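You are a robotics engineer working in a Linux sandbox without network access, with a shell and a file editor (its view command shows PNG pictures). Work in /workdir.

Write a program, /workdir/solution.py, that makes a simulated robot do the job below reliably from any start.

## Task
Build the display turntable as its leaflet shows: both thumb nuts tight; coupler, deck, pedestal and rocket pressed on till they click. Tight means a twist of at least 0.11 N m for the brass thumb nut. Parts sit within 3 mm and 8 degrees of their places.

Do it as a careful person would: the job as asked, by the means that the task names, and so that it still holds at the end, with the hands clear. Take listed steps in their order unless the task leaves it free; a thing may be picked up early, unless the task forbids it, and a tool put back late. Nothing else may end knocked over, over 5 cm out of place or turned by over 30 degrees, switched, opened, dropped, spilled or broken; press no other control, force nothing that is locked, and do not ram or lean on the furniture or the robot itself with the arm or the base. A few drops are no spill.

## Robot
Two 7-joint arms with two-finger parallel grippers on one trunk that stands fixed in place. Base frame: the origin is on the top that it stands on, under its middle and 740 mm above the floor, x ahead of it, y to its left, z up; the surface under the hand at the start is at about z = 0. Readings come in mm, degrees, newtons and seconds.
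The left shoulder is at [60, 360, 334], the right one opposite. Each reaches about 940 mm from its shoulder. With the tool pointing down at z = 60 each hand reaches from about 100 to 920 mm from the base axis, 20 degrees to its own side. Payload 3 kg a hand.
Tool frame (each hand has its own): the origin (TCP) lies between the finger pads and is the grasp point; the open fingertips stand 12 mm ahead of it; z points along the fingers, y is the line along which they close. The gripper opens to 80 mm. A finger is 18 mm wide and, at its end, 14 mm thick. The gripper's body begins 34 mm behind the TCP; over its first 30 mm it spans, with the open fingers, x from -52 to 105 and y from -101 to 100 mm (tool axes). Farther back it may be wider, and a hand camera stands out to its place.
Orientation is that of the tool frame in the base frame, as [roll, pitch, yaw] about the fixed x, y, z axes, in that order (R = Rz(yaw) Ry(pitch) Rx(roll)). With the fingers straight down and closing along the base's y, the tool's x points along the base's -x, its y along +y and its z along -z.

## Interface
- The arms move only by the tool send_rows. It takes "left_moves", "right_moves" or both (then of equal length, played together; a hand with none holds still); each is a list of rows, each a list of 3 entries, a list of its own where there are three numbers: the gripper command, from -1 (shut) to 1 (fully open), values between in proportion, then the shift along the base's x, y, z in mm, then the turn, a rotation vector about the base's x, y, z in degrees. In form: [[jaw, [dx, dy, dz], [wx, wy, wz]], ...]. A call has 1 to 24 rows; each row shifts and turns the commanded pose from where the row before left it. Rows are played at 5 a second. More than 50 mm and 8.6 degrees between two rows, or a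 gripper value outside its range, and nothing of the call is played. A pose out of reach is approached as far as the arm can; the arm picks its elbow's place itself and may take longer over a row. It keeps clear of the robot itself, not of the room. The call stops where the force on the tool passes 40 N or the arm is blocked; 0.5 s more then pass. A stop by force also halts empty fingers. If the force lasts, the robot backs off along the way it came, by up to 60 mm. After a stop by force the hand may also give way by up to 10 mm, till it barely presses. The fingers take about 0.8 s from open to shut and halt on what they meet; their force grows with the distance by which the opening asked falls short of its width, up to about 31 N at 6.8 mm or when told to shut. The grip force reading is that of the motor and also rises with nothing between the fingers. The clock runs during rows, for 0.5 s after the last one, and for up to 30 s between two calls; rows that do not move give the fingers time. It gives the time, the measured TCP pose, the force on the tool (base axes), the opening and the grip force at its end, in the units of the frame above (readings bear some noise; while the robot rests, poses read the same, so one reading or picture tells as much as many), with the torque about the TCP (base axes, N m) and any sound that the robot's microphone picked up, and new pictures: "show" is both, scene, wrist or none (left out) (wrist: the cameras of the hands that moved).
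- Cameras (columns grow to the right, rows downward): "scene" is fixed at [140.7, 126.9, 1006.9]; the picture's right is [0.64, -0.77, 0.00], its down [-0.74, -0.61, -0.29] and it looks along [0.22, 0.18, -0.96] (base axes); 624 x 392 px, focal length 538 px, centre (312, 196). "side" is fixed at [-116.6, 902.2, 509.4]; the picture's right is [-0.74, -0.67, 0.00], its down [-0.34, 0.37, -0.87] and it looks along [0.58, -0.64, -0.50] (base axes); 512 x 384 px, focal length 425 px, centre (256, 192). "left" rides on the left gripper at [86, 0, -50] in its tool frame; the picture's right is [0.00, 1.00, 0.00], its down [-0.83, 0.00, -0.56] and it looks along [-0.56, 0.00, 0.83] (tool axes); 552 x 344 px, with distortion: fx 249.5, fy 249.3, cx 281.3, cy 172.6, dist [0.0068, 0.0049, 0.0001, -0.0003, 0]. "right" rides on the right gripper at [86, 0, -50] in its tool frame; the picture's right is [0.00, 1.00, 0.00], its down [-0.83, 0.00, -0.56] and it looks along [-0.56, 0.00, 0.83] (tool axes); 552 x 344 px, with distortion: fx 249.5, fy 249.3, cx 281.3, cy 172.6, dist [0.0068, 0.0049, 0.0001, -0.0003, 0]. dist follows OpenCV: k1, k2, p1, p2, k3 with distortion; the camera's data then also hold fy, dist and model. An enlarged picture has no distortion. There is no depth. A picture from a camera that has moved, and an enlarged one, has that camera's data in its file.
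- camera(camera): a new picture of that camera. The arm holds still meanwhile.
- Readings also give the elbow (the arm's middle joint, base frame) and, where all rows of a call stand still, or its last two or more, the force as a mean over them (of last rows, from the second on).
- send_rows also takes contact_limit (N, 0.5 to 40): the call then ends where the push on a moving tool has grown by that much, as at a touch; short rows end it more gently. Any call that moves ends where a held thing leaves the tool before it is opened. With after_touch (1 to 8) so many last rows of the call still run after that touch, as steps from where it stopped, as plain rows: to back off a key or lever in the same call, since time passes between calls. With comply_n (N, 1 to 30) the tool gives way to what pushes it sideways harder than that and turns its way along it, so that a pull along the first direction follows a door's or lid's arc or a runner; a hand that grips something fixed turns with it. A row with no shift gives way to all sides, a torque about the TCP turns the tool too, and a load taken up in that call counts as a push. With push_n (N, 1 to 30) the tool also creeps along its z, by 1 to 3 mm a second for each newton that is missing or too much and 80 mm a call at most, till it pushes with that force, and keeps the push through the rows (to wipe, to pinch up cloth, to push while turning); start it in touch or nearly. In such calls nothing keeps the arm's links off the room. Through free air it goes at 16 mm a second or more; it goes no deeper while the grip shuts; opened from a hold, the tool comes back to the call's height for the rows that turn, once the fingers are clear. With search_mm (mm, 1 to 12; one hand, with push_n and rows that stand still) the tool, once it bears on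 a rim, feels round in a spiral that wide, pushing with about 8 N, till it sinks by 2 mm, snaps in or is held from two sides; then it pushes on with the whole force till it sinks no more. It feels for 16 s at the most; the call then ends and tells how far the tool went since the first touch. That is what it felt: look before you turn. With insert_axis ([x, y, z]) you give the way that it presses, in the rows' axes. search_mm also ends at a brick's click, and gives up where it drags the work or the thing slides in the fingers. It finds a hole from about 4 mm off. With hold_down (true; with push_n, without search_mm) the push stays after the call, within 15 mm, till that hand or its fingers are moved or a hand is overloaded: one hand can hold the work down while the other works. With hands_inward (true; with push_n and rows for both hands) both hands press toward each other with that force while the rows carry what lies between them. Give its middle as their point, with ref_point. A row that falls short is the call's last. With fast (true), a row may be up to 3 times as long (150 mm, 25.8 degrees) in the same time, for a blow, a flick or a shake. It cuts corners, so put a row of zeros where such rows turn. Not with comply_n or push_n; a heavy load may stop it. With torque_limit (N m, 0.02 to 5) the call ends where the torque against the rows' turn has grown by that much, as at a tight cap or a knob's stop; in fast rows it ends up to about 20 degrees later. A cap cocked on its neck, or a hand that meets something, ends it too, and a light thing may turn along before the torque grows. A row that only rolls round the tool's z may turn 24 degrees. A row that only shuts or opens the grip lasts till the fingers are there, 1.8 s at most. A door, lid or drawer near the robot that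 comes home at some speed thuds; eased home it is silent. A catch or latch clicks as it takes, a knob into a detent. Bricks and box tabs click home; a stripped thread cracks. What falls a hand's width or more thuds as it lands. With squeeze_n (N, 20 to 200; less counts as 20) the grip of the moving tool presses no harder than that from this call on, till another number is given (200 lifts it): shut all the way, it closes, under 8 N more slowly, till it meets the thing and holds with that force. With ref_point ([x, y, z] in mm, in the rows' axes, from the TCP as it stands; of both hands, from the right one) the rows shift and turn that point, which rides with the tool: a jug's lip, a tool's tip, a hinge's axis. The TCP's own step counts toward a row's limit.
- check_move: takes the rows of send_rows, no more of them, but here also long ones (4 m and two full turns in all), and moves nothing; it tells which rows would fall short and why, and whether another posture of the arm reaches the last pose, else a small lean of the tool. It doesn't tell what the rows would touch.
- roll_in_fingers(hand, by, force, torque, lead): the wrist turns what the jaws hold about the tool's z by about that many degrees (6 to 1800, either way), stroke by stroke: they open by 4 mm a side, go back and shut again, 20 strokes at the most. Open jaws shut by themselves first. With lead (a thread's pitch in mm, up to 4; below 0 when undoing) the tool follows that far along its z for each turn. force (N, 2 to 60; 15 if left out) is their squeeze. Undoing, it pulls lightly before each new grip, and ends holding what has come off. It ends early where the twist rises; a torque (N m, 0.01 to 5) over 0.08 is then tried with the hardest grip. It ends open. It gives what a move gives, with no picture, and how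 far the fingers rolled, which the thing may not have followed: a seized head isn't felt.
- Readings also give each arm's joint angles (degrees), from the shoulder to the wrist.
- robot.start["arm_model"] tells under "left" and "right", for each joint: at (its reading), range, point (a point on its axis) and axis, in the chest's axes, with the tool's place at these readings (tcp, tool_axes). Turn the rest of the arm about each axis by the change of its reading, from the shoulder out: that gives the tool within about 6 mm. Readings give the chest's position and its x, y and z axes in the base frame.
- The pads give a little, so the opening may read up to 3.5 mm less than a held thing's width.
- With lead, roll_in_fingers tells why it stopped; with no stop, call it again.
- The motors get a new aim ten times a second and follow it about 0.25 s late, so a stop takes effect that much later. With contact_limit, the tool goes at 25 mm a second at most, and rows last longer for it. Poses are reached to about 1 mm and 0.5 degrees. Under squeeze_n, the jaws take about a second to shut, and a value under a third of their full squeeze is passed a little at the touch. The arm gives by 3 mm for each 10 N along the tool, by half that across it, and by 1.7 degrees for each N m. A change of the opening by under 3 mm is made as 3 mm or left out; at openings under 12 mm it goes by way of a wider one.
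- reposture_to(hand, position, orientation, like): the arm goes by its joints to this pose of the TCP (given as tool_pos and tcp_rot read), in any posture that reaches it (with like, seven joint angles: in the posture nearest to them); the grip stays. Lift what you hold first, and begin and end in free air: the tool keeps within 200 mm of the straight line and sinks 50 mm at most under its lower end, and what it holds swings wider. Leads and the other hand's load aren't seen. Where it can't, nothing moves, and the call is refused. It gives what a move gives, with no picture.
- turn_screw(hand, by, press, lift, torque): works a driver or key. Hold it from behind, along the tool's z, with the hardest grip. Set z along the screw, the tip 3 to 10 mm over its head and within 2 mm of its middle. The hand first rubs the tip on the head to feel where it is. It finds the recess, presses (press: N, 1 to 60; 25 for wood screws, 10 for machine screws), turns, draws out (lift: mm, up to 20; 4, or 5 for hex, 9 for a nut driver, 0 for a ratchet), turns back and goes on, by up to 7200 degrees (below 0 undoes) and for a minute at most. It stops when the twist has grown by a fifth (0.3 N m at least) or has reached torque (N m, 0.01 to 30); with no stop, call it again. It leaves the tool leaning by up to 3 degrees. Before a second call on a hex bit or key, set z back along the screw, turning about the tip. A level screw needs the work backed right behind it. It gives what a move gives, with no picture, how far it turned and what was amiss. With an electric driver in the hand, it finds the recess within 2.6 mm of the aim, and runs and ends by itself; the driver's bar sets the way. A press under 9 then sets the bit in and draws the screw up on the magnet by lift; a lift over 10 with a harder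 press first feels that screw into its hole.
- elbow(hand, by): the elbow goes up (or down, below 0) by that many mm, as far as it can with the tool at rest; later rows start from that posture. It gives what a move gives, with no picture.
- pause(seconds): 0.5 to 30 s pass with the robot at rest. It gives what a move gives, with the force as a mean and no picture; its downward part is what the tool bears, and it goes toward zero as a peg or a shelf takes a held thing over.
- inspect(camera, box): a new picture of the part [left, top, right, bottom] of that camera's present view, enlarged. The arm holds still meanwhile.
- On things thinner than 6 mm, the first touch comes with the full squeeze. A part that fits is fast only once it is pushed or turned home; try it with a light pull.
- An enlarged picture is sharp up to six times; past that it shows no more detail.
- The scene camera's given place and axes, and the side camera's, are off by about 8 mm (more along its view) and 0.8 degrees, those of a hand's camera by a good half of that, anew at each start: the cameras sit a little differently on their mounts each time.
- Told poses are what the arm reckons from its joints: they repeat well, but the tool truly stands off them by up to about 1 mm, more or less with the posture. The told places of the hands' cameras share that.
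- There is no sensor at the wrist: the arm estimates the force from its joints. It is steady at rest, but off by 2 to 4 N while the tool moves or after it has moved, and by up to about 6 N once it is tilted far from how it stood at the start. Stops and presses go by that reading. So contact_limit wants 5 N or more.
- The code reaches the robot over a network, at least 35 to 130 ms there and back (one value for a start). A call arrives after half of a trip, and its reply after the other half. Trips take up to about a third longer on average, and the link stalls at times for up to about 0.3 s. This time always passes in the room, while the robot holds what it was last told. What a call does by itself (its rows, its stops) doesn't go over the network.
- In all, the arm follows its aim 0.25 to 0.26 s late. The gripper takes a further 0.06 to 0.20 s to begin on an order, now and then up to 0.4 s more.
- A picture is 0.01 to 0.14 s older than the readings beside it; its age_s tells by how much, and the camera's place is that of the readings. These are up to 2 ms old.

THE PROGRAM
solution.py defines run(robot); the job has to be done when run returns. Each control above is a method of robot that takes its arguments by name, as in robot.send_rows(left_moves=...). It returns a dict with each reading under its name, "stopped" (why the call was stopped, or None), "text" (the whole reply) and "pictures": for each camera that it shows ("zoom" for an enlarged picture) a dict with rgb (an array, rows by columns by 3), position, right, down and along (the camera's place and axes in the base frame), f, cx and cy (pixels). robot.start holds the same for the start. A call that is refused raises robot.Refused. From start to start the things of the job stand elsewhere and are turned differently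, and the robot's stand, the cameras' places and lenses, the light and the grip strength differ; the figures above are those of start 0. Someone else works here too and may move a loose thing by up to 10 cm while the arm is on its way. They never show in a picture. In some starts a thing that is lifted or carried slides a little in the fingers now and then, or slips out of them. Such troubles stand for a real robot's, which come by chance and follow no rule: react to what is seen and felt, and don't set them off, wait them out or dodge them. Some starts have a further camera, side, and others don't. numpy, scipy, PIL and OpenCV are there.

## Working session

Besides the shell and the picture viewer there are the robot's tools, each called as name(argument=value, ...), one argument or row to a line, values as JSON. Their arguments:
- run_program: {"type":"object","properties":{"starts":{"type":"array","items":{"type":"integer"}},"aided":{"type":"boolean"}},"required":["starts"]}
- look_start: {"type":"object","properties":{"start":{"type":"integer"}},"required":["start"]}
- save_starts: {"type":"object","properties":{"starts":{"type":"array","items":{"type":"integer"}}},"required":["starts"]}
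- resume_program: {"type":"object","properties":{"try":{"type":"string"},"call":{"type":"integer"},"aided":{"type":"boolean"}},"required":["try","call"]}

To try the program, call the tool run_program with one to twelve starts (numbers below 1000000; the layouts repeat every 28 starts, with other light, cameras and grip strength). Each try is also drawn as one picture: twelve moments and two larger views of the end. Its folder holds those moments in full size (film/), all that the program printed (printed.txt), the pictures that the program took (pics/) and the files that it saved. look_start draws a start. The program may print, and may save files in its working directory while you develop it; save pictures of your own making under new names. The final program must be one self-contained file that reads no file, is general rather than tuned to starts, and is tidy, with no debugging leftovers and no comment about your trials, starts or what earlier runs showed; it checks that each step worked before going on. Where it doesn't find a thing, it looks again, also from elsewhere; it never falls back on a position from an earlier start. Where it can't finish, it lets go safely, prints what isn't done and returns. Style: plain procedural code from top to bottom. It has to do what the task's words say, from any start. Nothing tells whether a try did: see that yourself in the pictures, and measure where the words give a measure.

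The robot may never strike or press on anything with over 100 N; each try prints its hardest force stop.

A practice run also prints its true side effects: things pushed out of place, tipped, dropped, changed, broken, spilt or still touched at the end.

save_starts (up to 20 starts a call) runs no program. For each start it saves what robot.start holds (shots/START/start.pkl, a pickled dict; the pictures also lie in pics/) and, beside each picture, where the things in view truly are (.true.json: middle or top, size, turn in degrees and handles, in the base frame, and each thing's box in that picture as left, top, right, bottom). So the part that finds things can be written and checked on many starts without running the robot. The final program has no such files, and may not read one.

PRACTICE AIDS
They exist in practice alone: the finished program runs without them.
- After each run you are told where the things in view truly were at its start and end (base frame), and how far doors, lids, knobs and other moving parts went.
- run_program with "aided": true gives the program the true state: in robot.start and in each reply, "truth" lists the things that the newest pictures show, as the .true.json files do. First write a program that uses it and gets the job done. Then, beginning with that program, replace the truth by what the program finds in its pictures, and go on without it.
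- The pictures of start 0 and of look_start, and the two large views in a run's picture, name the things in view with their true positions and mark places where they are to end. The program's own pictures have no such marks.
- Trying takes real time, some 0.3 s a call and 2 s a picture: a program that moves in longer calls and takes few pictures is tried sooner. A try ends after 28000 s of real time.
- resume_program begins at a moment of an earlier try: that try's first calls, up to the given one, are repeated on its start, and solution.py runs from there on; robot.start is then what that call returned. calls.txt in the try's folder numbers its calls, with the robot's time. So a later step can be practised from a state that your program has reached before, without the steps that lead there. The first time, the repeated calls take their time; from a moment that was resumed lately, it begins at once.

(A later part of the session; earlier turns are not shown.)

```bash
cd /workdir && ls && wc -l src/*
```

```text
crops.py
dev.py
e1.py
e10.py
e11.py
e12.py
e13.py
e14.py
e15.py
e2.py
e3.py
e4.py
e5.py
e6.py
e7.py
e8.py
e9.py
explib.py
fix009.pkl
fix031.pkl
ik.py
kin.py
kin2.py
mkx.sh
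models.py
mont.py
parts.py
pics
runs
shapefit.py
shots
sl.sh
solution.py
src
start0
summ.py
t1.py
t10.py
t11.py
t12.py
t13.py
t14.py
t15.py
t16.py
t2.py
t3.py
t4.py
t5.py
t6.py
t7.py
t8.py
t9.py
v
vcore.py
xl.py
   60 src/a_geometry.py
  128 src/b_shapes.py
   94 src/c_vision.py
   42 src/d_parts.py
  205 src/e_search.py
  171 src/f_arm.py
  171 src/g_planning.py
  871 total
```

```bash
cd /workdir && cat src/a_geometry.py src/b_shapes.py src/c_vision.py
```

```text
"""Build the display turntable: spacers, motor, thumb nuts, roller posts, coupler, deck, pedestal, rocket.

Every part has a small solid model. The hand cameras find the parts by matching these models to the
pictures, and each move is checked against them before it is made. Lengths are in mm and angles in
degrees; a pose is a 4 x 4 matrix in the base frame.
"""
from itertools import product
from types import SimpleNamespace

import cv2
import numpy as np
from numpy.linalg import inv, norm
from scipy.spatial import ConvexHull, cKDTree
from scipy.spatial.transform import Rotation

UP = np.array([0.0, 0.0, 1.0])


# ---------------------------------------------------------------- poses

def unit(v):
    return v / np.maximum(norm(v, axis=-1, keepdims=True), 1e-9)


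def frame(at=(0, 0, 0), turn=(0, 0, 0)):
    pose = np.eye(4)
    pose[:3, :3] = cv2.Rodrigues(np.radians(np.array(turn, float)))[0]
    pose[:3, 3] = at
    return pose


def spin(angle):
    return frame(turn=(0, 0, angle))


def raised(pose, height):
    return frame((0, 0, height)) @ pose


def pointing_down(at, yaw, pitch=0):
    """A tool pose. With a pitch above 0 the hand leans away from its camera, which then rides high."""
    return frame(at, (0, 0, yaw)) @ frame(turn=(0, 180 + pitch, 0))


def moved(pose, points):
    return np.asarray(points, float) @ pose[:3, :3].T + pose[:3, 3]


def turn_of(pose):
    return Rotation.from_matrix(pose[:3, :3]).as_rotvec(degrees=True)


def lean_of(pose):
    return np.degrees(np.arccos(np.clip(pose[2, 2], -1, 1)))


def apart(a, b):
    """The distance and the angle between two poses."""
    return norm(a[:3, 3] - b[:3, 3]), norm(turn_of(inv(a) @ b))


# ---------------------------------------------------------------- solid models

def box(xs, ys, zs):
    return np.array([[x, y, z] for x in xs for y in ys for z in zs], float)


def ring(radius, z, at=(0, 0)):
    count = int(np.clip(4 * np.ceil(2.6 * np.sqrt(radius)), 16, 96))
    angle = np.arange(count) * 2 * np.pi / count
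    radius *= 2 / (1 + np.cos(np.pi / count))
    return np.c_[at[0] + radius * np.cos(angle), at[1] + radius * np.sin(angle), np.full(count, float(z))]


def lathe(profile, at=(0, 0)):
    widest = max(radius for radius, _ in profile)
    return np.vstack([(ring(widest, 0) * radius / widest) + [*at, z] for radius, z in profile])


def fourfold(colour, points, first=0):
    return [(colour, moved(spin(first + 90 * k), points)) for k in range(4)]


def inside(planes, points):
    return (points @ planes[:, :3].T + planes[:, 3]).max(1) < 0


def edge_rows(a, b, normal_1, normal_2, step):
    """Points along an edge, each with the edge's way, its two face normals and its share of the length."""
    count = max(1, round(norm(b - a) / step))
    points = a + (np.arange(count)[:, None] + 0.5) / count * (b - a)
    return np.c_[points, np.tile([*unit(b - a), *normal_1, *normal_2, norm(b - a) / count], (count, 1))]


def make_shape(solids, marks=(), step=1.0):
    """A model from convex solids (colour, corners) and flat marks (corners, normal).

    A solid without a colour takes up room and hides things, but is not looked for in a picture.
    """
    hulls = [ConvexHull(points) for _, points in solids]
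    planes = [np.unique(hull.equations.round(5), axis=0) for hull in hulls]
    edges, skin = [np.zeros((0, 13))], []
    for k, ((colour, points), hull) in enumerate(zip(solids, hulls)):
        normals, rows = hull.equations[:, :3], []
        for i, (corners, neighbours) in enumerate(zip(hull.simplices, hull.neighbors)):
            n = int(np.ptp(points[corners], axis=0).max() / (3 * step)) + 1
            skin.append(np.array([(a, b, n - a - b) for a in range(n + 1) for b in range(n + 1 - a)]) @ points[corners] / n)
            rows += [edge_rows(*points[np.delete(corners, c)], normals[i], normals[j], step)
                     for c, j in enumerate(neighbours) if j > i and normals[i] @ normals[j] < 0.99999]
        rows = np.vstack(rows)
        for other in [planes[j] for j in range(len(solids)) if j != k and solids[j][0] == colour]:
            at, a, b = rows[:, :3], 0.3 * rows[:, 6:9], 0.3 * rows[:, 9:12]
            seam = (inside(other, at + a - b) | inside(other, at - a + b)) & ~inside(other, at + a + b)
            rows = rows[~seam]
        if colour:
            edges.append(rows)
    for points, normal in marks:
        edges += [edge_rows(a, b, normal, normal, step) for a, b in zip(points, np.roll(points, -1, 0))]
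    edges, skin = np.vstack(edges), np.vstack(skin)
    bend = (edges[:, 6:9] * edges[:, 9:12]).sum(1)
    corners = np.vstack([points for _, points in solids])
    middle = (corners.min(0) + corners.max(0)) / 2
    return SimpleNamespace(
        solids=solids, marks=list(marks), planes=planes, corners=corners, middle=middle,
        radius=norm(corners - middle, axis=1).max(), at=edges[:, :3], way=edges[:, 3:6], normal_1=edges[:, 6:9],
        normal_2=edges[:, 9:12], length=edges[:, 12], sharp=(bend < 0.8) | (bend > 0.99999),
        skin=skin[np.unique((skin / (2 * step)).round(), axis=0, return_index=True)[1]])


def joined(shape, other, pose):
    """The model of `shape` with `other` fixed on it at `pose`."""
    solids = shape.solids + [(colour, moved(pose, points)) for colour, points in other.solids]
    return make_shape(solids, shape.marks + [(moved(pose, p), pose[:3, :3] @ n) for p, n in other.marks], 1.2)


def bore(radius, top):
    return [(ring(radius, top), UP), (ring(radius, 0), -UP)]


TOP = 26.5
STUDS = [(14, 31.5), (14, -31.5)]
STUD_SOLIDS = [("black", lathe([(1.95, TOP), (1.95, 55.7), (1.3, 56.5)], at)) for at in STUDS]
FIN = np.array([[x, y, z] for x, z in ((8, 8.2), (22.1, -0.5), (22.1, 12.2), (11, 30)) for y in (-1, 1)])
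SHAPES = {
    "plinth": make_shape(
        [(None, box((-90, 90), (-90, 90), (0, TOP - 0.5))), ("white", box((-88.8, 88.8), (-88.8, 88.8), (TOP - 0.3, TOP)))]
        + STUD_SOLIDS + fourfold("card", box((65, 71), (-6, 6), (TOP, TOP + 8.8)), 45), step=1.2),
    "studs": make_shape(STUD_SOLIDS),
    "spacer": make_shape([("blue", lathe([(6.2, 0), (6.2, 19.5)]))], bore(2.35, 19.5), 0.6),
    "motor": make_shape(
        [("teal", lathe([(24, 0), (24, 19.5)])), ("teal", lathe([(5.1, 19.5), (5.1, 25.5)], (-14, 0))),
         ("teal", lathe([(3.3, 25.5), (3.3, 34.7)], (-14, 0))), ("teal", box((18.5, 29.4), (-13.2, 13.2), (0.6, 18.4))),
         ("teal", box((29.4, 39.3), (-11.5, 11.5), (4, 18.4))), (None, box((39.3, 47), (-8, 8), (10, 12)))]
        + [("teal", np.r_[lathe([(5.9, 18), (5.9, 19.5)], (0, side * 31.2)), box((-9.5, 9.5), (side * 21.3,), (18, 19.5))])
           for side in (1, -1)], [(ring(2.37, 19.5, (0, side * 31.5)), UP) for side in (1, -1)], 0.8),
    "nut": make_shape([("brass", lathe([(9, 3.7), (9, 12.7)])), ("brass", lathe([(6, 0), (6, 3.7)]))], bore(2.35, 12.7), 0.6),
    "post": make_shape(
        [("black", box((-10, 10), (-7, 7), (0, 24))),
         ("white", moved(frame((0, 0, 33), (90, 0, 0)), lathe([(7, -3.25), (8, -2.25), (8, 2.25), (7, 3.25)])))]
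        + [("black", box((-4.8, 4.8), (side * 3.6, side * 6.8), (24, 36.5))) for side in (1, -1)], step=0.8),
    "coupler": make_shape(
        [("black", lathe([(8.4, 0), (8.4, 10.8)])), ("black", lathe([(10.4, 10.8), (10.4, 13.4)])),
         ("black", lathe([(4.9, 13.4), (4.9, 24.3), (3.7, 25.5)]))]
        + fourfold("black", box((9, 38), (-3.7, 3.7), (10.8, 13.4))), step=0.8),
    "deck": make_shape([("card", lathe([(80, 0), (80, 4)])), ("card", lathe([(15, 4), (15, 18.6)]))], step=1.5),
    "pedestal": make_shape(
        [("black", lathe([(21.9, 0), (21.9, 21), (14, 26.5)])), ("black", lathe([(14, 26.5), (14, 30)])),
         ("brass", lathe([(4, 30), (4, 40), (3, 41)]))], [(ring(15.3, 0), -UP)]),
    "rocket": make_shape(
        [("steel", lathe([(9.5, 0), (9.5, 11.6)])), ("white", lathe([(9.5, 11.6), (12.05, 22), (12.55, 40), (12.03, 58)])),
         ("red", lathe([(12.03, 58), (7.86, 74.8), (1.4, 86.6)]))] + fourfold("red", FIN), [(ring(4.33, 0), -UP)]),
    "rack": make_shape([("black", box((-60.5, 60.5), (-13.5, 13.5), (0, 7.8)))]
                       + [(None, lathe([(1.55, 7.8), (1.55, 13.4)], (x, 0))) for x in (-45, -15, 15, 45)], step=1.2),
    "leaflet": make_shape([("white", np.array([[x, y + d, z] for x in (-210, 210) for y, z in ((-96, 0), (90, 265)) for d in (0, 2)]))],
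                          step=4),
}



def finger_boxes(opening):
    """The room that the two fingers take up, as (low corner, high corner) in the tool frame."""
    half = opening / 2
    return np.array([np.sort([(-wide, side * half, back), (wide, side * (half + thick), front)], axis=0) for side in (1, -1)
                     for wide, thick, back, front in ((9.2, 14.5, -9, 11.8), (11, 27, -40, -9))])


def finger_shape(opening):
    return make_shape([(None, box(*corners.T)) for corners in finger_boxes(opening - 0.6)], step=5)

# ---------------------------------------------------------------- matching models to pictures

def project(view, points):
    seen = moved(inv(view.camera), points)
    return seen[..., :2] / np.maximum(seen[..., 2:], 1) * view.f + view.centre


def hidden(shape, points, eye):
    """Which points the shape hides from the eye; all in the shape's frame."""
    rays = eye - points
    points = points + 0.4 * unit(rays)
    covered = np.zeros(len(points), bool)
    for (_, corners), planes in zip(shape.solids, shape.planes):
        middle = corners.mean(0)
        near = np.flatnonzero(norm(np.cross(middle - points, unit(rays)), axis=1) < norm(corners - middle, axis=1).max())
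        slope = rays[near] @ planes[:, :3].T
        reach = -(points[near] @ planes[:, :3].T + planes[:, 3] + 0.03) / np.where(abs(slope) < 1e-9, 1e-9, slope)
        covered[near] |= np.where(slope < 0, reach, 0).max(1, initial=0) < np.where(slope >= 0, reach, 1).min(1, initial=1)
    return covered


def outline(view, shape, pose, screens=()):
    """The edge points of the shape that the view should show: their indices, pixels, normals and weights."""
    eye = moved(inv(pose), view.camera[:3, 3])
    front_1, front_2 = (((eye - shape.at) * normal).sum(1) > 0 for normal in (shape.normal_1, shape.normal_2))
    index = np.flatnonzero((front_1 != front_2) | (shape.sharp & front_1))
    pixels = project(view, moved(pose, shape.at[index]))
    index = index[((pixels > 4) & (pixels < view.size - 5)).all(1)]
    for screen, place in [(shape, pose), *view.screens, *screens]:
        index = index[~hidden(screen, moved(inv(place) @ pose, shape.at[index]), moved(inv(place), view.camera[:3, 3]))]
    pixels = project(view, moved(pose, shape.at[index]))
    way = unit(project(view, moved(pose, shape.at[index] + 0.1 * shape.way[index])) - pixels)
    return index, pixels, way[:, ::-1] * [-1, 1], shape.length[index] * np.where((front_1 & front_2)[index], 0.4, 1)


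def nearest_edges(view, pixels, normals, reach):
    """How far along its normal each pixel has a clear edge, and how clear that is (0 to 1)."""
    steps = np.arange(-reach - 1.5, reach + 1.6, 0.5)
    lines = pixels[:, None] + steps[None, :, None] * normals[:, None]
    beside = (normals[:, ::-1] * [1, -1])[:, None]
    colour = sum(cv2.remap(view.image, np.float32(lines + k * beside), None, cv2.INTER_LINEAR, borderMode=cv2.BORDER_REPLICATE)
                 for k in (-1.5, 0, 1.5)) / 3
    change, steps = norm(colour[:, 4:] - colour[:, :-4], axis=2), steps[3:-3]
    peak = (change[:, 1:-1] >= change[:, :-2]) & (change[:, 1:-1] > change[:, 2:])
    best = np.argmax(peak * np.sqrt(np.minimum(change[:, 1:-1], 60)) * np.exp(-0.7 * (steps / reach) ** 2), 1)
    each = np.arange(len(pixels))
    before, at, after = (change[each, best + k] for k in range(3))
    fine = 0.25 * np.clip((before - after) / np.minimum(before - 2 * at + after, -1e-6), -1, 1)
    return steps[best] + fine, np.clip((at - 3) / 12, 0, 1) * peak[each, best]


def fit(views, shape, pose, spread, reach, axes=np.eye(3), about=None, screens=()):
    """Move the shape's outline onto the edges in the views; gives its pose and the share of the outline that matches.

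    `spread` tells how far it is likely to be shifted along and turned round `axes`, at the model's point `about`.
    """
    pose, total, prior = pose.copy(), np.zeros(6), 1 / np.maximum(spread, 1e-3) ** 2
    for reach in np.geomspace(reach, 0.3, 6):
        pivot = moved(pose, shape.middle if about is None else about)
        rows, whole = [], 0
        for view in views:
            index, pixels, normals, weight = outline(view, shape, pose, screens)
            if len(index):
                points = moved(pose, shape.at[index])
                seen = moved(inv(view.camera), points)
                pixel_size = seen[:, 2] / view.f
                offset, clear = nearest_edges(view, pixels, normals, max(2, reach / np.median(pixel_size)))
                pull = np.c_[normals, -(normals * seen[:, :2]).sum(1) / seen[:, 2]] @ view.camera[:3, :3].T
                rows.append(np.c_[pull @ axes, np.radians(np.cross(points - pivot, pull)) @ axes, offset * pixel_size,
                                  clear * weight, pixel_size])
                whole += weight.sum()
        if whole < 10:
            return pose, 0.0
        rows = np.vstack(rows)
        slopes, (offset, weight, pixel_size), step = rows[:, :6], rows[:, 6:].T, np.zeros(6)
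        for share in (0.8, 0.5, 0.3, 0.25):
            scale = np.maximum(0.6 * pixel_size, reach * share)
            trust = 0.3 * weight / scale ** 2 / (1 + ((offset - slopes @ step) / scale) ** 2) ** 2
            step = np.linalg.solve(slopes.T @ (slopes * trust[:, None]) + np.diag(prior), slopes.T @ (trust * offset) - prior * total)
        total += step
        pose = frame(pivot + axes @ step[:3], axes @ step[3:]) @ frame(-pivot) @ pose
    return pose, float(weight[abs(offset - slopes @ step) < np.maximum(1.2 * pixel_size, 0.2)].sum() / whole)


def painted(view, shape, pose, colours, size, corner=(0, 0)):
    """A picture of the shape that holds, at each pixel, 1 + the place of its colour in `colours`."""
    canvas = np.zeros(size[::-1], np.uint8)
    solids = [(colour, moved(pose, points)) for colour, points in shape.solids if colour in colours]
    for colour, points in sorted(solids, key=lambda solid: solid[1][:, 2].mean()):
        hull = cv2.convexHull(np.int32((project(view, points) - corner) * 16))
        cv2.fillConvexPoly(canvas, hull, colours.index(colour) + 1, cv2.LINE_8, 4)
    return canvas
```

```bash
cd /workdir && cat src/d_parts.py src/e_search.py
```

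```text
# ---------------------------------------------------------------- what is known about the things

def grip(width, heights, closing=None, at=(0, 0), mounts=True):
    """A place for the middle of the pads. `closing` is the way across flat faces; a round grip has none."""
    return SimpleNamespace(width=width, heights=heights, closing=closing, at=at, mounts=mounts)


def kind(colour, symmetry, rests=(), tops=(), grips=(), depth=0, clicks=False, most_slant=50, easy_slant=20):
    """What a kind of thing looks like and how it is handled.

    symmetry: how many turns round its axis look alike (0: all). rests: (tilt, roll) of its ways to lie.
    tops: (half length, half width, height) of what a part could fall on. depth: how far it slides onto its seat.
    most_slant: how far the fingers may lean from its axis while it is mounted; up to easy_slant no regrasp is worth it.
    """
    return SimpleNamespace(colour=colour, symmetry=symmetry, rests=[(0, 0), *rests], tops=tops, grips=grips, depth=depth,
                           clicks=clicks, most_slant=most_slant, easy_slant=easy_slant)


KINDS = {
    "plinth": kind("white", 4, tops=[(90, 90, TOP)]),
    "leaflet": kind("white", 1),
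    "rack": kind("black", 2, tops=[(60, 13, 7.8)]),
    "spacer": kind("blue", 0, [(90, 0)], depth=30, grips=[grip(12.4, (15.5, 17.5, 19.5))]),
    "motor": kind("teal", 1, depth=10.5, grips=[
        grip(26.4, (11.5, 14, 17), (0, 1, 0), (30, 0)), grip(26.4, (11.5, 14, 17, 20), (0, -1, 0), (30, 0), mounts=False),
        grip(6.6, (35, 37.5, 40), at=(-14, 0), mounts=False)]),
    "nut": kind("brass", 0, [(90, 0), (180, 0)], depth=4, most_slant=3, grips=[grip(18, (12.5, 14, 15.5, 17, 6))]),
    "post": kind("black", 2, [(90, 0), (90, 90)], depth=8.3, grips=[
        *(grip(20, (15.5, 18, 21), (side, 0, 0)) for side in (1, -1)), *(grip(14, (16, 21, 26), (0, side, 0)) for side in (1, -1))]),
    "coupler": kind("black", 4, depth=8, clicks=True, grips=[grip(9.8, (23, 25, 27, 28.5))]),
    "deck": kind("card", 0, tops=[(70, 70, 4)], depth=11.8, clicks=True, grips=[grip(30, (13.5, 16, 18.5))]),
    "pedestal": kind("black", 0, [(90, 0)], depth=15, clicks=True, grips=[grip(43.8, (11.5, 14, 17)), grip(8, (40, 43), mounts=False)]),
    "rocket": kind("red", 4, [(102, 0), (95, 45)], depth=11, clicks=True, most_slant=106, easy_slant=106, grips=[grip(25, (46, 50, 54.5))]),
}
NUT_LOOSE, NUT_TIGHT, THREAD_PITCH = 52.6, 47.8, 0.7
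# The leaflet's steps: each part with its seat on the plinth.
STEPS = [*(("spacer", frame((*stud, TOP))) for stud in STUDS), ("motor", frame((14, 0, 28))),
         *(("nut", frame((*stud, NUT_LOOSE))) for stud in STUDS),
         *(("post", spin(45 + 90 * k) @ frame((68, 0, 26.8), (0, 0, 90))) for k in range(4)),
         ("coupler", frame((0, 0, 55))), ("deck", frame((0, 0, 68.7))), ("pedestal", frame((0, 0, 72.5))), ("rocket", frame((0, 0, 102.4)))]


# ---------------------------------------------------------------- finding things by colour and outline

WOOD = np.array([170.0, 150.0, 112.0])
# Each colour as (log red/green, log blue/green, log brightness), less that of the wooden top: mean and spread.
COLOURS = {
    "wood": ((0, 0, -0.1), (0.025, 0.04, 0.35)), "card": ((0.08, -0.08, -0.1), (0.02, 0.03, 0.25)),
    "brass": ((0.1, -0.45, -0.25), (0.07, 0.14, 0.45)), "black": ((-0.1, 0.21, -0.8), (0.05, 0.08, 0.33)),
    "white": ((-0.125, 0.23, 0.42), (0.035, 0.05, 0.25)), "teal": ((-0.25, 0.23, 0.05), (0.07, 0.06, 0.35)),
    "blue": ((-0.35, 0.68, -0.6), (0.16, 0.18, 0.4)), "red": ((0.7, 0.15, -0.7), (0.28, 0.14, 0.45)),
    "steel": ((-0.12, 0.23, -0.05), (0.06, 0.08, 0.14)),
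}
CELL = 4
GROUND = np.stack(np.meshgrid(np.arange(0, 760, CELL), np.arange(-600, 920, CELL), 0.0, indexing="ij"), -1)[:, :, 0]


def white_balance(views):
    """The gains for red, green and blue that give the wooden top in these views its usual colour."""
    spots, samples = box(np.arange(130, 470, 5), np.arange(-200, 480, 5), [0]), []
    for view in views:
        pixels = np.int32(project(view, spots))
        samples.append(view.image[tuple(pixels[((pixels >= 0) & (pixels < view.size)).all(1)].T[::-1])])
    samples = np.vstack(samples) + 1
    tints = np.log(samples / samples[:, [1]])
    woody = np.ones(len(samples), bool)
    for limit in (0.15, 0.1, 0.07, 0.07):
        woody = norm(tints - np.median(tints[woody], axis=0), axis=1) < limit
    return np.float32(WOOD / np.median(samples[woody], axis=0))


def on_level(view, pixel, height):
    """The point at this height that the pixel shows."""
    ray = view.camera[:3, :3] @ np.r_[(pixel - view.centre) / view.f, 1]
    return view.camera[:3, 3] + ray * (height - view.camera[2, 3]) / min(ray[2], -0.1)


def pixels_per_mm(view):
    return view.f / norm(on_level(view, view.size / 2, 0) - view.camera[:3, 3])


def read_colours(view):
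    """Give the view, for each colour, a map of how surely each pixel has it."""
    logs = np.log((view.image + 6) / (WOOD + 6))
    tint, brightness = logs[..., [0, 2]] - logs[..., [1]], logs[..., 1]
    is_wood = np.float32(norm(tint, axis=2) < 0.11)
    level = cv2.GaussianBlur(brightness * is_wood, (0, 0), 25) / (cv2.GaussianBlur(is_wood, (0, 0), 25) + 0.01)
    features = np.dstack([tint, brightness - level])
    odds = {name: (1 + (((features - mean) / spread) ** 2).sum(2) / 6) ** -4.5 / np.prod(spread)
            for name, (mean, spread) in COLOURS.items()}
    total = sum(odds.values())
    view.colours = {name: np.float32(value / total) for name, value in odds.items()}
    for name in ("blue", "brass"):  # a long patch of these colours is a lead of another kit
        _, labels, patches, _ = cv2.connectedComponentsWithStats(np.uint8(view.colours[name] > 0.3))
        view.colours[name][(patches[:, 2:4].max(1)[labels] > 75 * pixels_per_mm(view)) & (labels > 0)] = 0
    view.clear = np.ones(is_wood.shape, np.float32)
    for shape, pose in view.screens:
        block_out(view, shape, pose)


def block_out(view, shape, pose):
    """Leave out of the search what this shape covers in the view."""
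    view.clear[cv2.dilate(painted(view, shape, pose, [None, *COLOURS], view.size), np.ones((5, 5))) > 0] = 0


def bare_wood(views, spots):
    """For a grid of spots on the top: how surely some view shows bare wood there, or -1 where none sees it."""
    return np.max([cv2.remap(np.where(view.clear > 0, view.colours["wood"], -1), np.float32(project(view, spots)), None,
                             cv2.INTER_NEAREST, borderValue=-1) for view in views], axis=0)


def find_leaflets(views, behind):
    """The leaning sheets farther off than `behind`: each hides a wide block of the top, with wood before and beside it."""
    wood = bare_wood(views, GROUND)
    deep, wide = 40 // CELL, 420 // CELL
    pattern = np.full((deep + 4, wide + 8), 3, np.float32)
    pattern[:4], pattern[4:, 4:-4] = 1, -0.4
    score = cv2.matchTemplate(np.where(wood < 0, 0, 2 * wood - 1), pattern / abs(pattern).sum(), cv2.TM_CCORR)
    score[:int(behind / CELL)] = 0
    leaflets = []
    while score.max() > 0.45:
        row, column = np.unravel_index(score.argmax(), score.shape)
        score[:, max(0, column - wide):column + wide] = 0
        pose = frame(GROUND[row + 4, column + 4] + (94, 208, 0), (0, 0, -90))
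        leaflets.append(thing_at("leaflet", fit(views, SHAPES["leaflet"], pose, np.array([3, 3, 0, 0, 0, 3]), 8)[0]))
    return leaflets


def thing_at(name, pose, sureness=1.0):
    return SimpleNamespace(name=name, shape=SHAPES[name], pose=pose, sureness=sureness)


def middle_of(thing):
    return moved(thing.pose, thing.shape.middle)


def window(image, corner, size):
    return cv2.warpAffine(image, np.float32([[1, 0, -corner[0]], [0, 1, -corner[1]]]), tuple(map(int, size)), flags=cv2.INTER_NEAREST)


def match(view, shape, pose, colour, reach):
    """Slide the shape's coloured picture over the view. Gives the overlap (0 to 1) and the pose at the best place."""
    middle = moved(pose, shape.middle)
    scale = view.f / max(moved(inv(view.camera), middle)[2], 40)
    rim, reach = int(max(2, (2.5 + 0.04 * shape.radius) * scale)), int(reach * scale) + 1
    pixels = np.clip(project(view, moved(pose, shape.corners)), -reach - 150, view.size + reach + 150)
    corner = np.int32(pixels.min(0)) - rim - 1
    size = np.int32(pixels.max(0)) + rim + 2 - corner
    names = sorted({name for name, _ in shape.solids if name})
    canvas = painted(view, shape, pose, names, size, corner)
    clear = window(view.clear, corner - reach, size + 2 * reach)

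    def total(name, mask):
        share = clear * window(view.colours[name], corner - reach, size + 2 * reach) if name else clear
        return cv2.matchTemplate(share, np.float32(mask), cv2.TM_CCORR)

    seen = total(None, canvas > 0)
    around = (cv2.dilate(canvas, cv2.getStructuringElement(cv2.MORPH_ELLIPSE, (2 * rim + 1,) * 2)) > 0) & (canvas == 0)
    common = sum(total(name, canvas == k + 1) for k, name in enumerate(names))
    least = (0.9 if shape.radius < 70 else 0.6) * np.count_nonzero(canvas)
    overlap = common / (np.maximum(seen, least) + total(colour, around) + 1) * (seen > 0.8 * least)
    _, best, _, place = cv2.minMaxLoc(overlap)
    return best, frame(on_level(view, project(view, middle) + place - reach, middle[2]) - middle) @ pose


def settled(shape, pose, floor):
    return raised(pose, floor - moved(pose, shape.corners)[:, 2].min())


def ways_to_lie(name):
    """The poses in which the thing can rest, with its middle over the origin."""
    shape, known = SHAPES[name], KINDS[name]
    poses = []
    for tilt, roll in known.rests:
        span = 360 if tilt % 180 else 360 / known.symmetry if known.symmetry else 1
        for yaw in np.arange(0, span, np.clip(600 / shape.radius, 8, 20)):
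            poses.append(settled(shape, spin(yaw) @ frame(turn=(0, tilt, 0)) @ spin(roll) @ frame(-shape.middle), 0))
    return poses


def floor_at(view, pixel, things):
    """The height of what a loose part seen at this pixel would rest on."""
    heights = [0.0]
    for thing in things:
        for half_x, half_y, height in KINDS[thing.name].tops:
            x, y, _ = abs(moved(inv(thing.pose), on_level(view, pixel, thing.pose[2, 3] + height + 8)))
            if x < half_x and y < half_y:
                heights.append(thing.pose[2, 3] + height)
    return max(heights)


def shrunk(view, scale):
    """The colour maps of the view at a smaller size."""
    small = {name: cv2.resize(image, None, fx=scale, fy=scale, interpolation=cv2.INTER_AREA)
             for name, image in [*view.colours.items(), (None, view.clear)]}
    return SimpleNamespace(camera=view.camera, f=view.f * scale, centre=(view.centre + 0.5) * scale - 0.5,
                           size=np.array(small[None].shape[::-1]), clear=small[None], colours=small)


def guesses(view, name, supports):
    """The poses in which the thing would explain a patch of its colour in this view."""
    shape, colour, poses = SHAPES[name], KINDS[name].colour, ways_to_lie(name)
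    view = shrunk(view, min(1, 20 / (shape.radius * pixels_per_mm(view))))
    radius = shape.radius * pixels_per_mm(view)
    blurred = cv2.GaussianBlur(view.colours[colour] * view.clear, (0, 0), 0.25 * radius)
    peaks = (blurred >= cv2.dilate(blurred, np.ones((int(1.4 * radius) | 1,) * 2))) & (blurred > 0.15)
    for pixel in np.argwhere(peaks)[np.argsort(-blurred[peaks])][:14, ::-1]:
        floor, tries = floor_at(view, pixel, supports) * UP, []
        for pose in poses:
            middle = moved(pose, shape.middle)
            pose = frame(on_level(view, pixel, (middle + floor)[2]) - middle) @ pose
            tries.append(match(view, shape, pose, colour, 0.8 * shape.radius))
        tries.sort(key=lambda entry: -entry[0])
        for overlap, pose in tries[:3]:
            if overlap > max(0.3, 0.9 * tries[0][0]):
                yield match(view, shape, match(view, shape, pose, colour, 0.3 * shape.radius)[1], colour, 0.1 * shape.radius)[1]


def judged(views, name, pose):
    """The thing, fitted from this pose to the views that show it, with how sure that is (0 to 1)."""
    shape = SHAPES[name]
    middle, floor = moved(pose, shape.middle), moved(pose, shape.corners)[:, 2].min()
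    views = [view for view in views if (abs(project(view, middle) - view.size / 2) < view.size / 2).all()] or views
    pose, share = fit(views, shape, pose, np.array([3, 3, 0, 0, 0, 8]), 2 + 0.04 * shape.radius)
    overlaps = [match(view, shape, pose, KINDS[name].colour, 1)[0] for view in views]
    wood = bare_wood(views, ring(shape.radius + 6, 0, middle)[None])
    standing = 1 if floor > 3 else min(1, 4 * np.mean(wood > 0.5))
    return thing_at(name, pose, standing * share * sum(overlaps) / max(1, np.count_nonzero(overlaps)))


def explained(view, thing, others):
    """Whether the others already account for most of the coloured patch where the thing is seen."""
    own, *taken = (painted(view, each.shape, each.pose, [KINDS[thing.name].colour], view.size) for each in [thing, *others])
    taken = cv2.dilate(np.max([0 * own, *taken], axis=0), np.ones((3, 3)))
    return taken[own > 0].sum() >= 0.55 * own.sum()


def detect(views, names, known=()):
    """The things of these kinds that the views show besides the known ones, the surest first."""
    found = [(judged([view], name, pose), view) for name in names for view in views for pose in guesses(view, name, known)]
    things = []
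    for thing, view in sorted(found, key=lambda entry: -entry[0].sureness):
        if thing.sureness > 0.2 and not explained(view, thing, [*known, *things]):
            things.append(judged(views, thing.name, thing.pose))
    return sorted([thing for thing in things if thing.sureness > 0.2], key=lambda thing: -thing.sureness)
```

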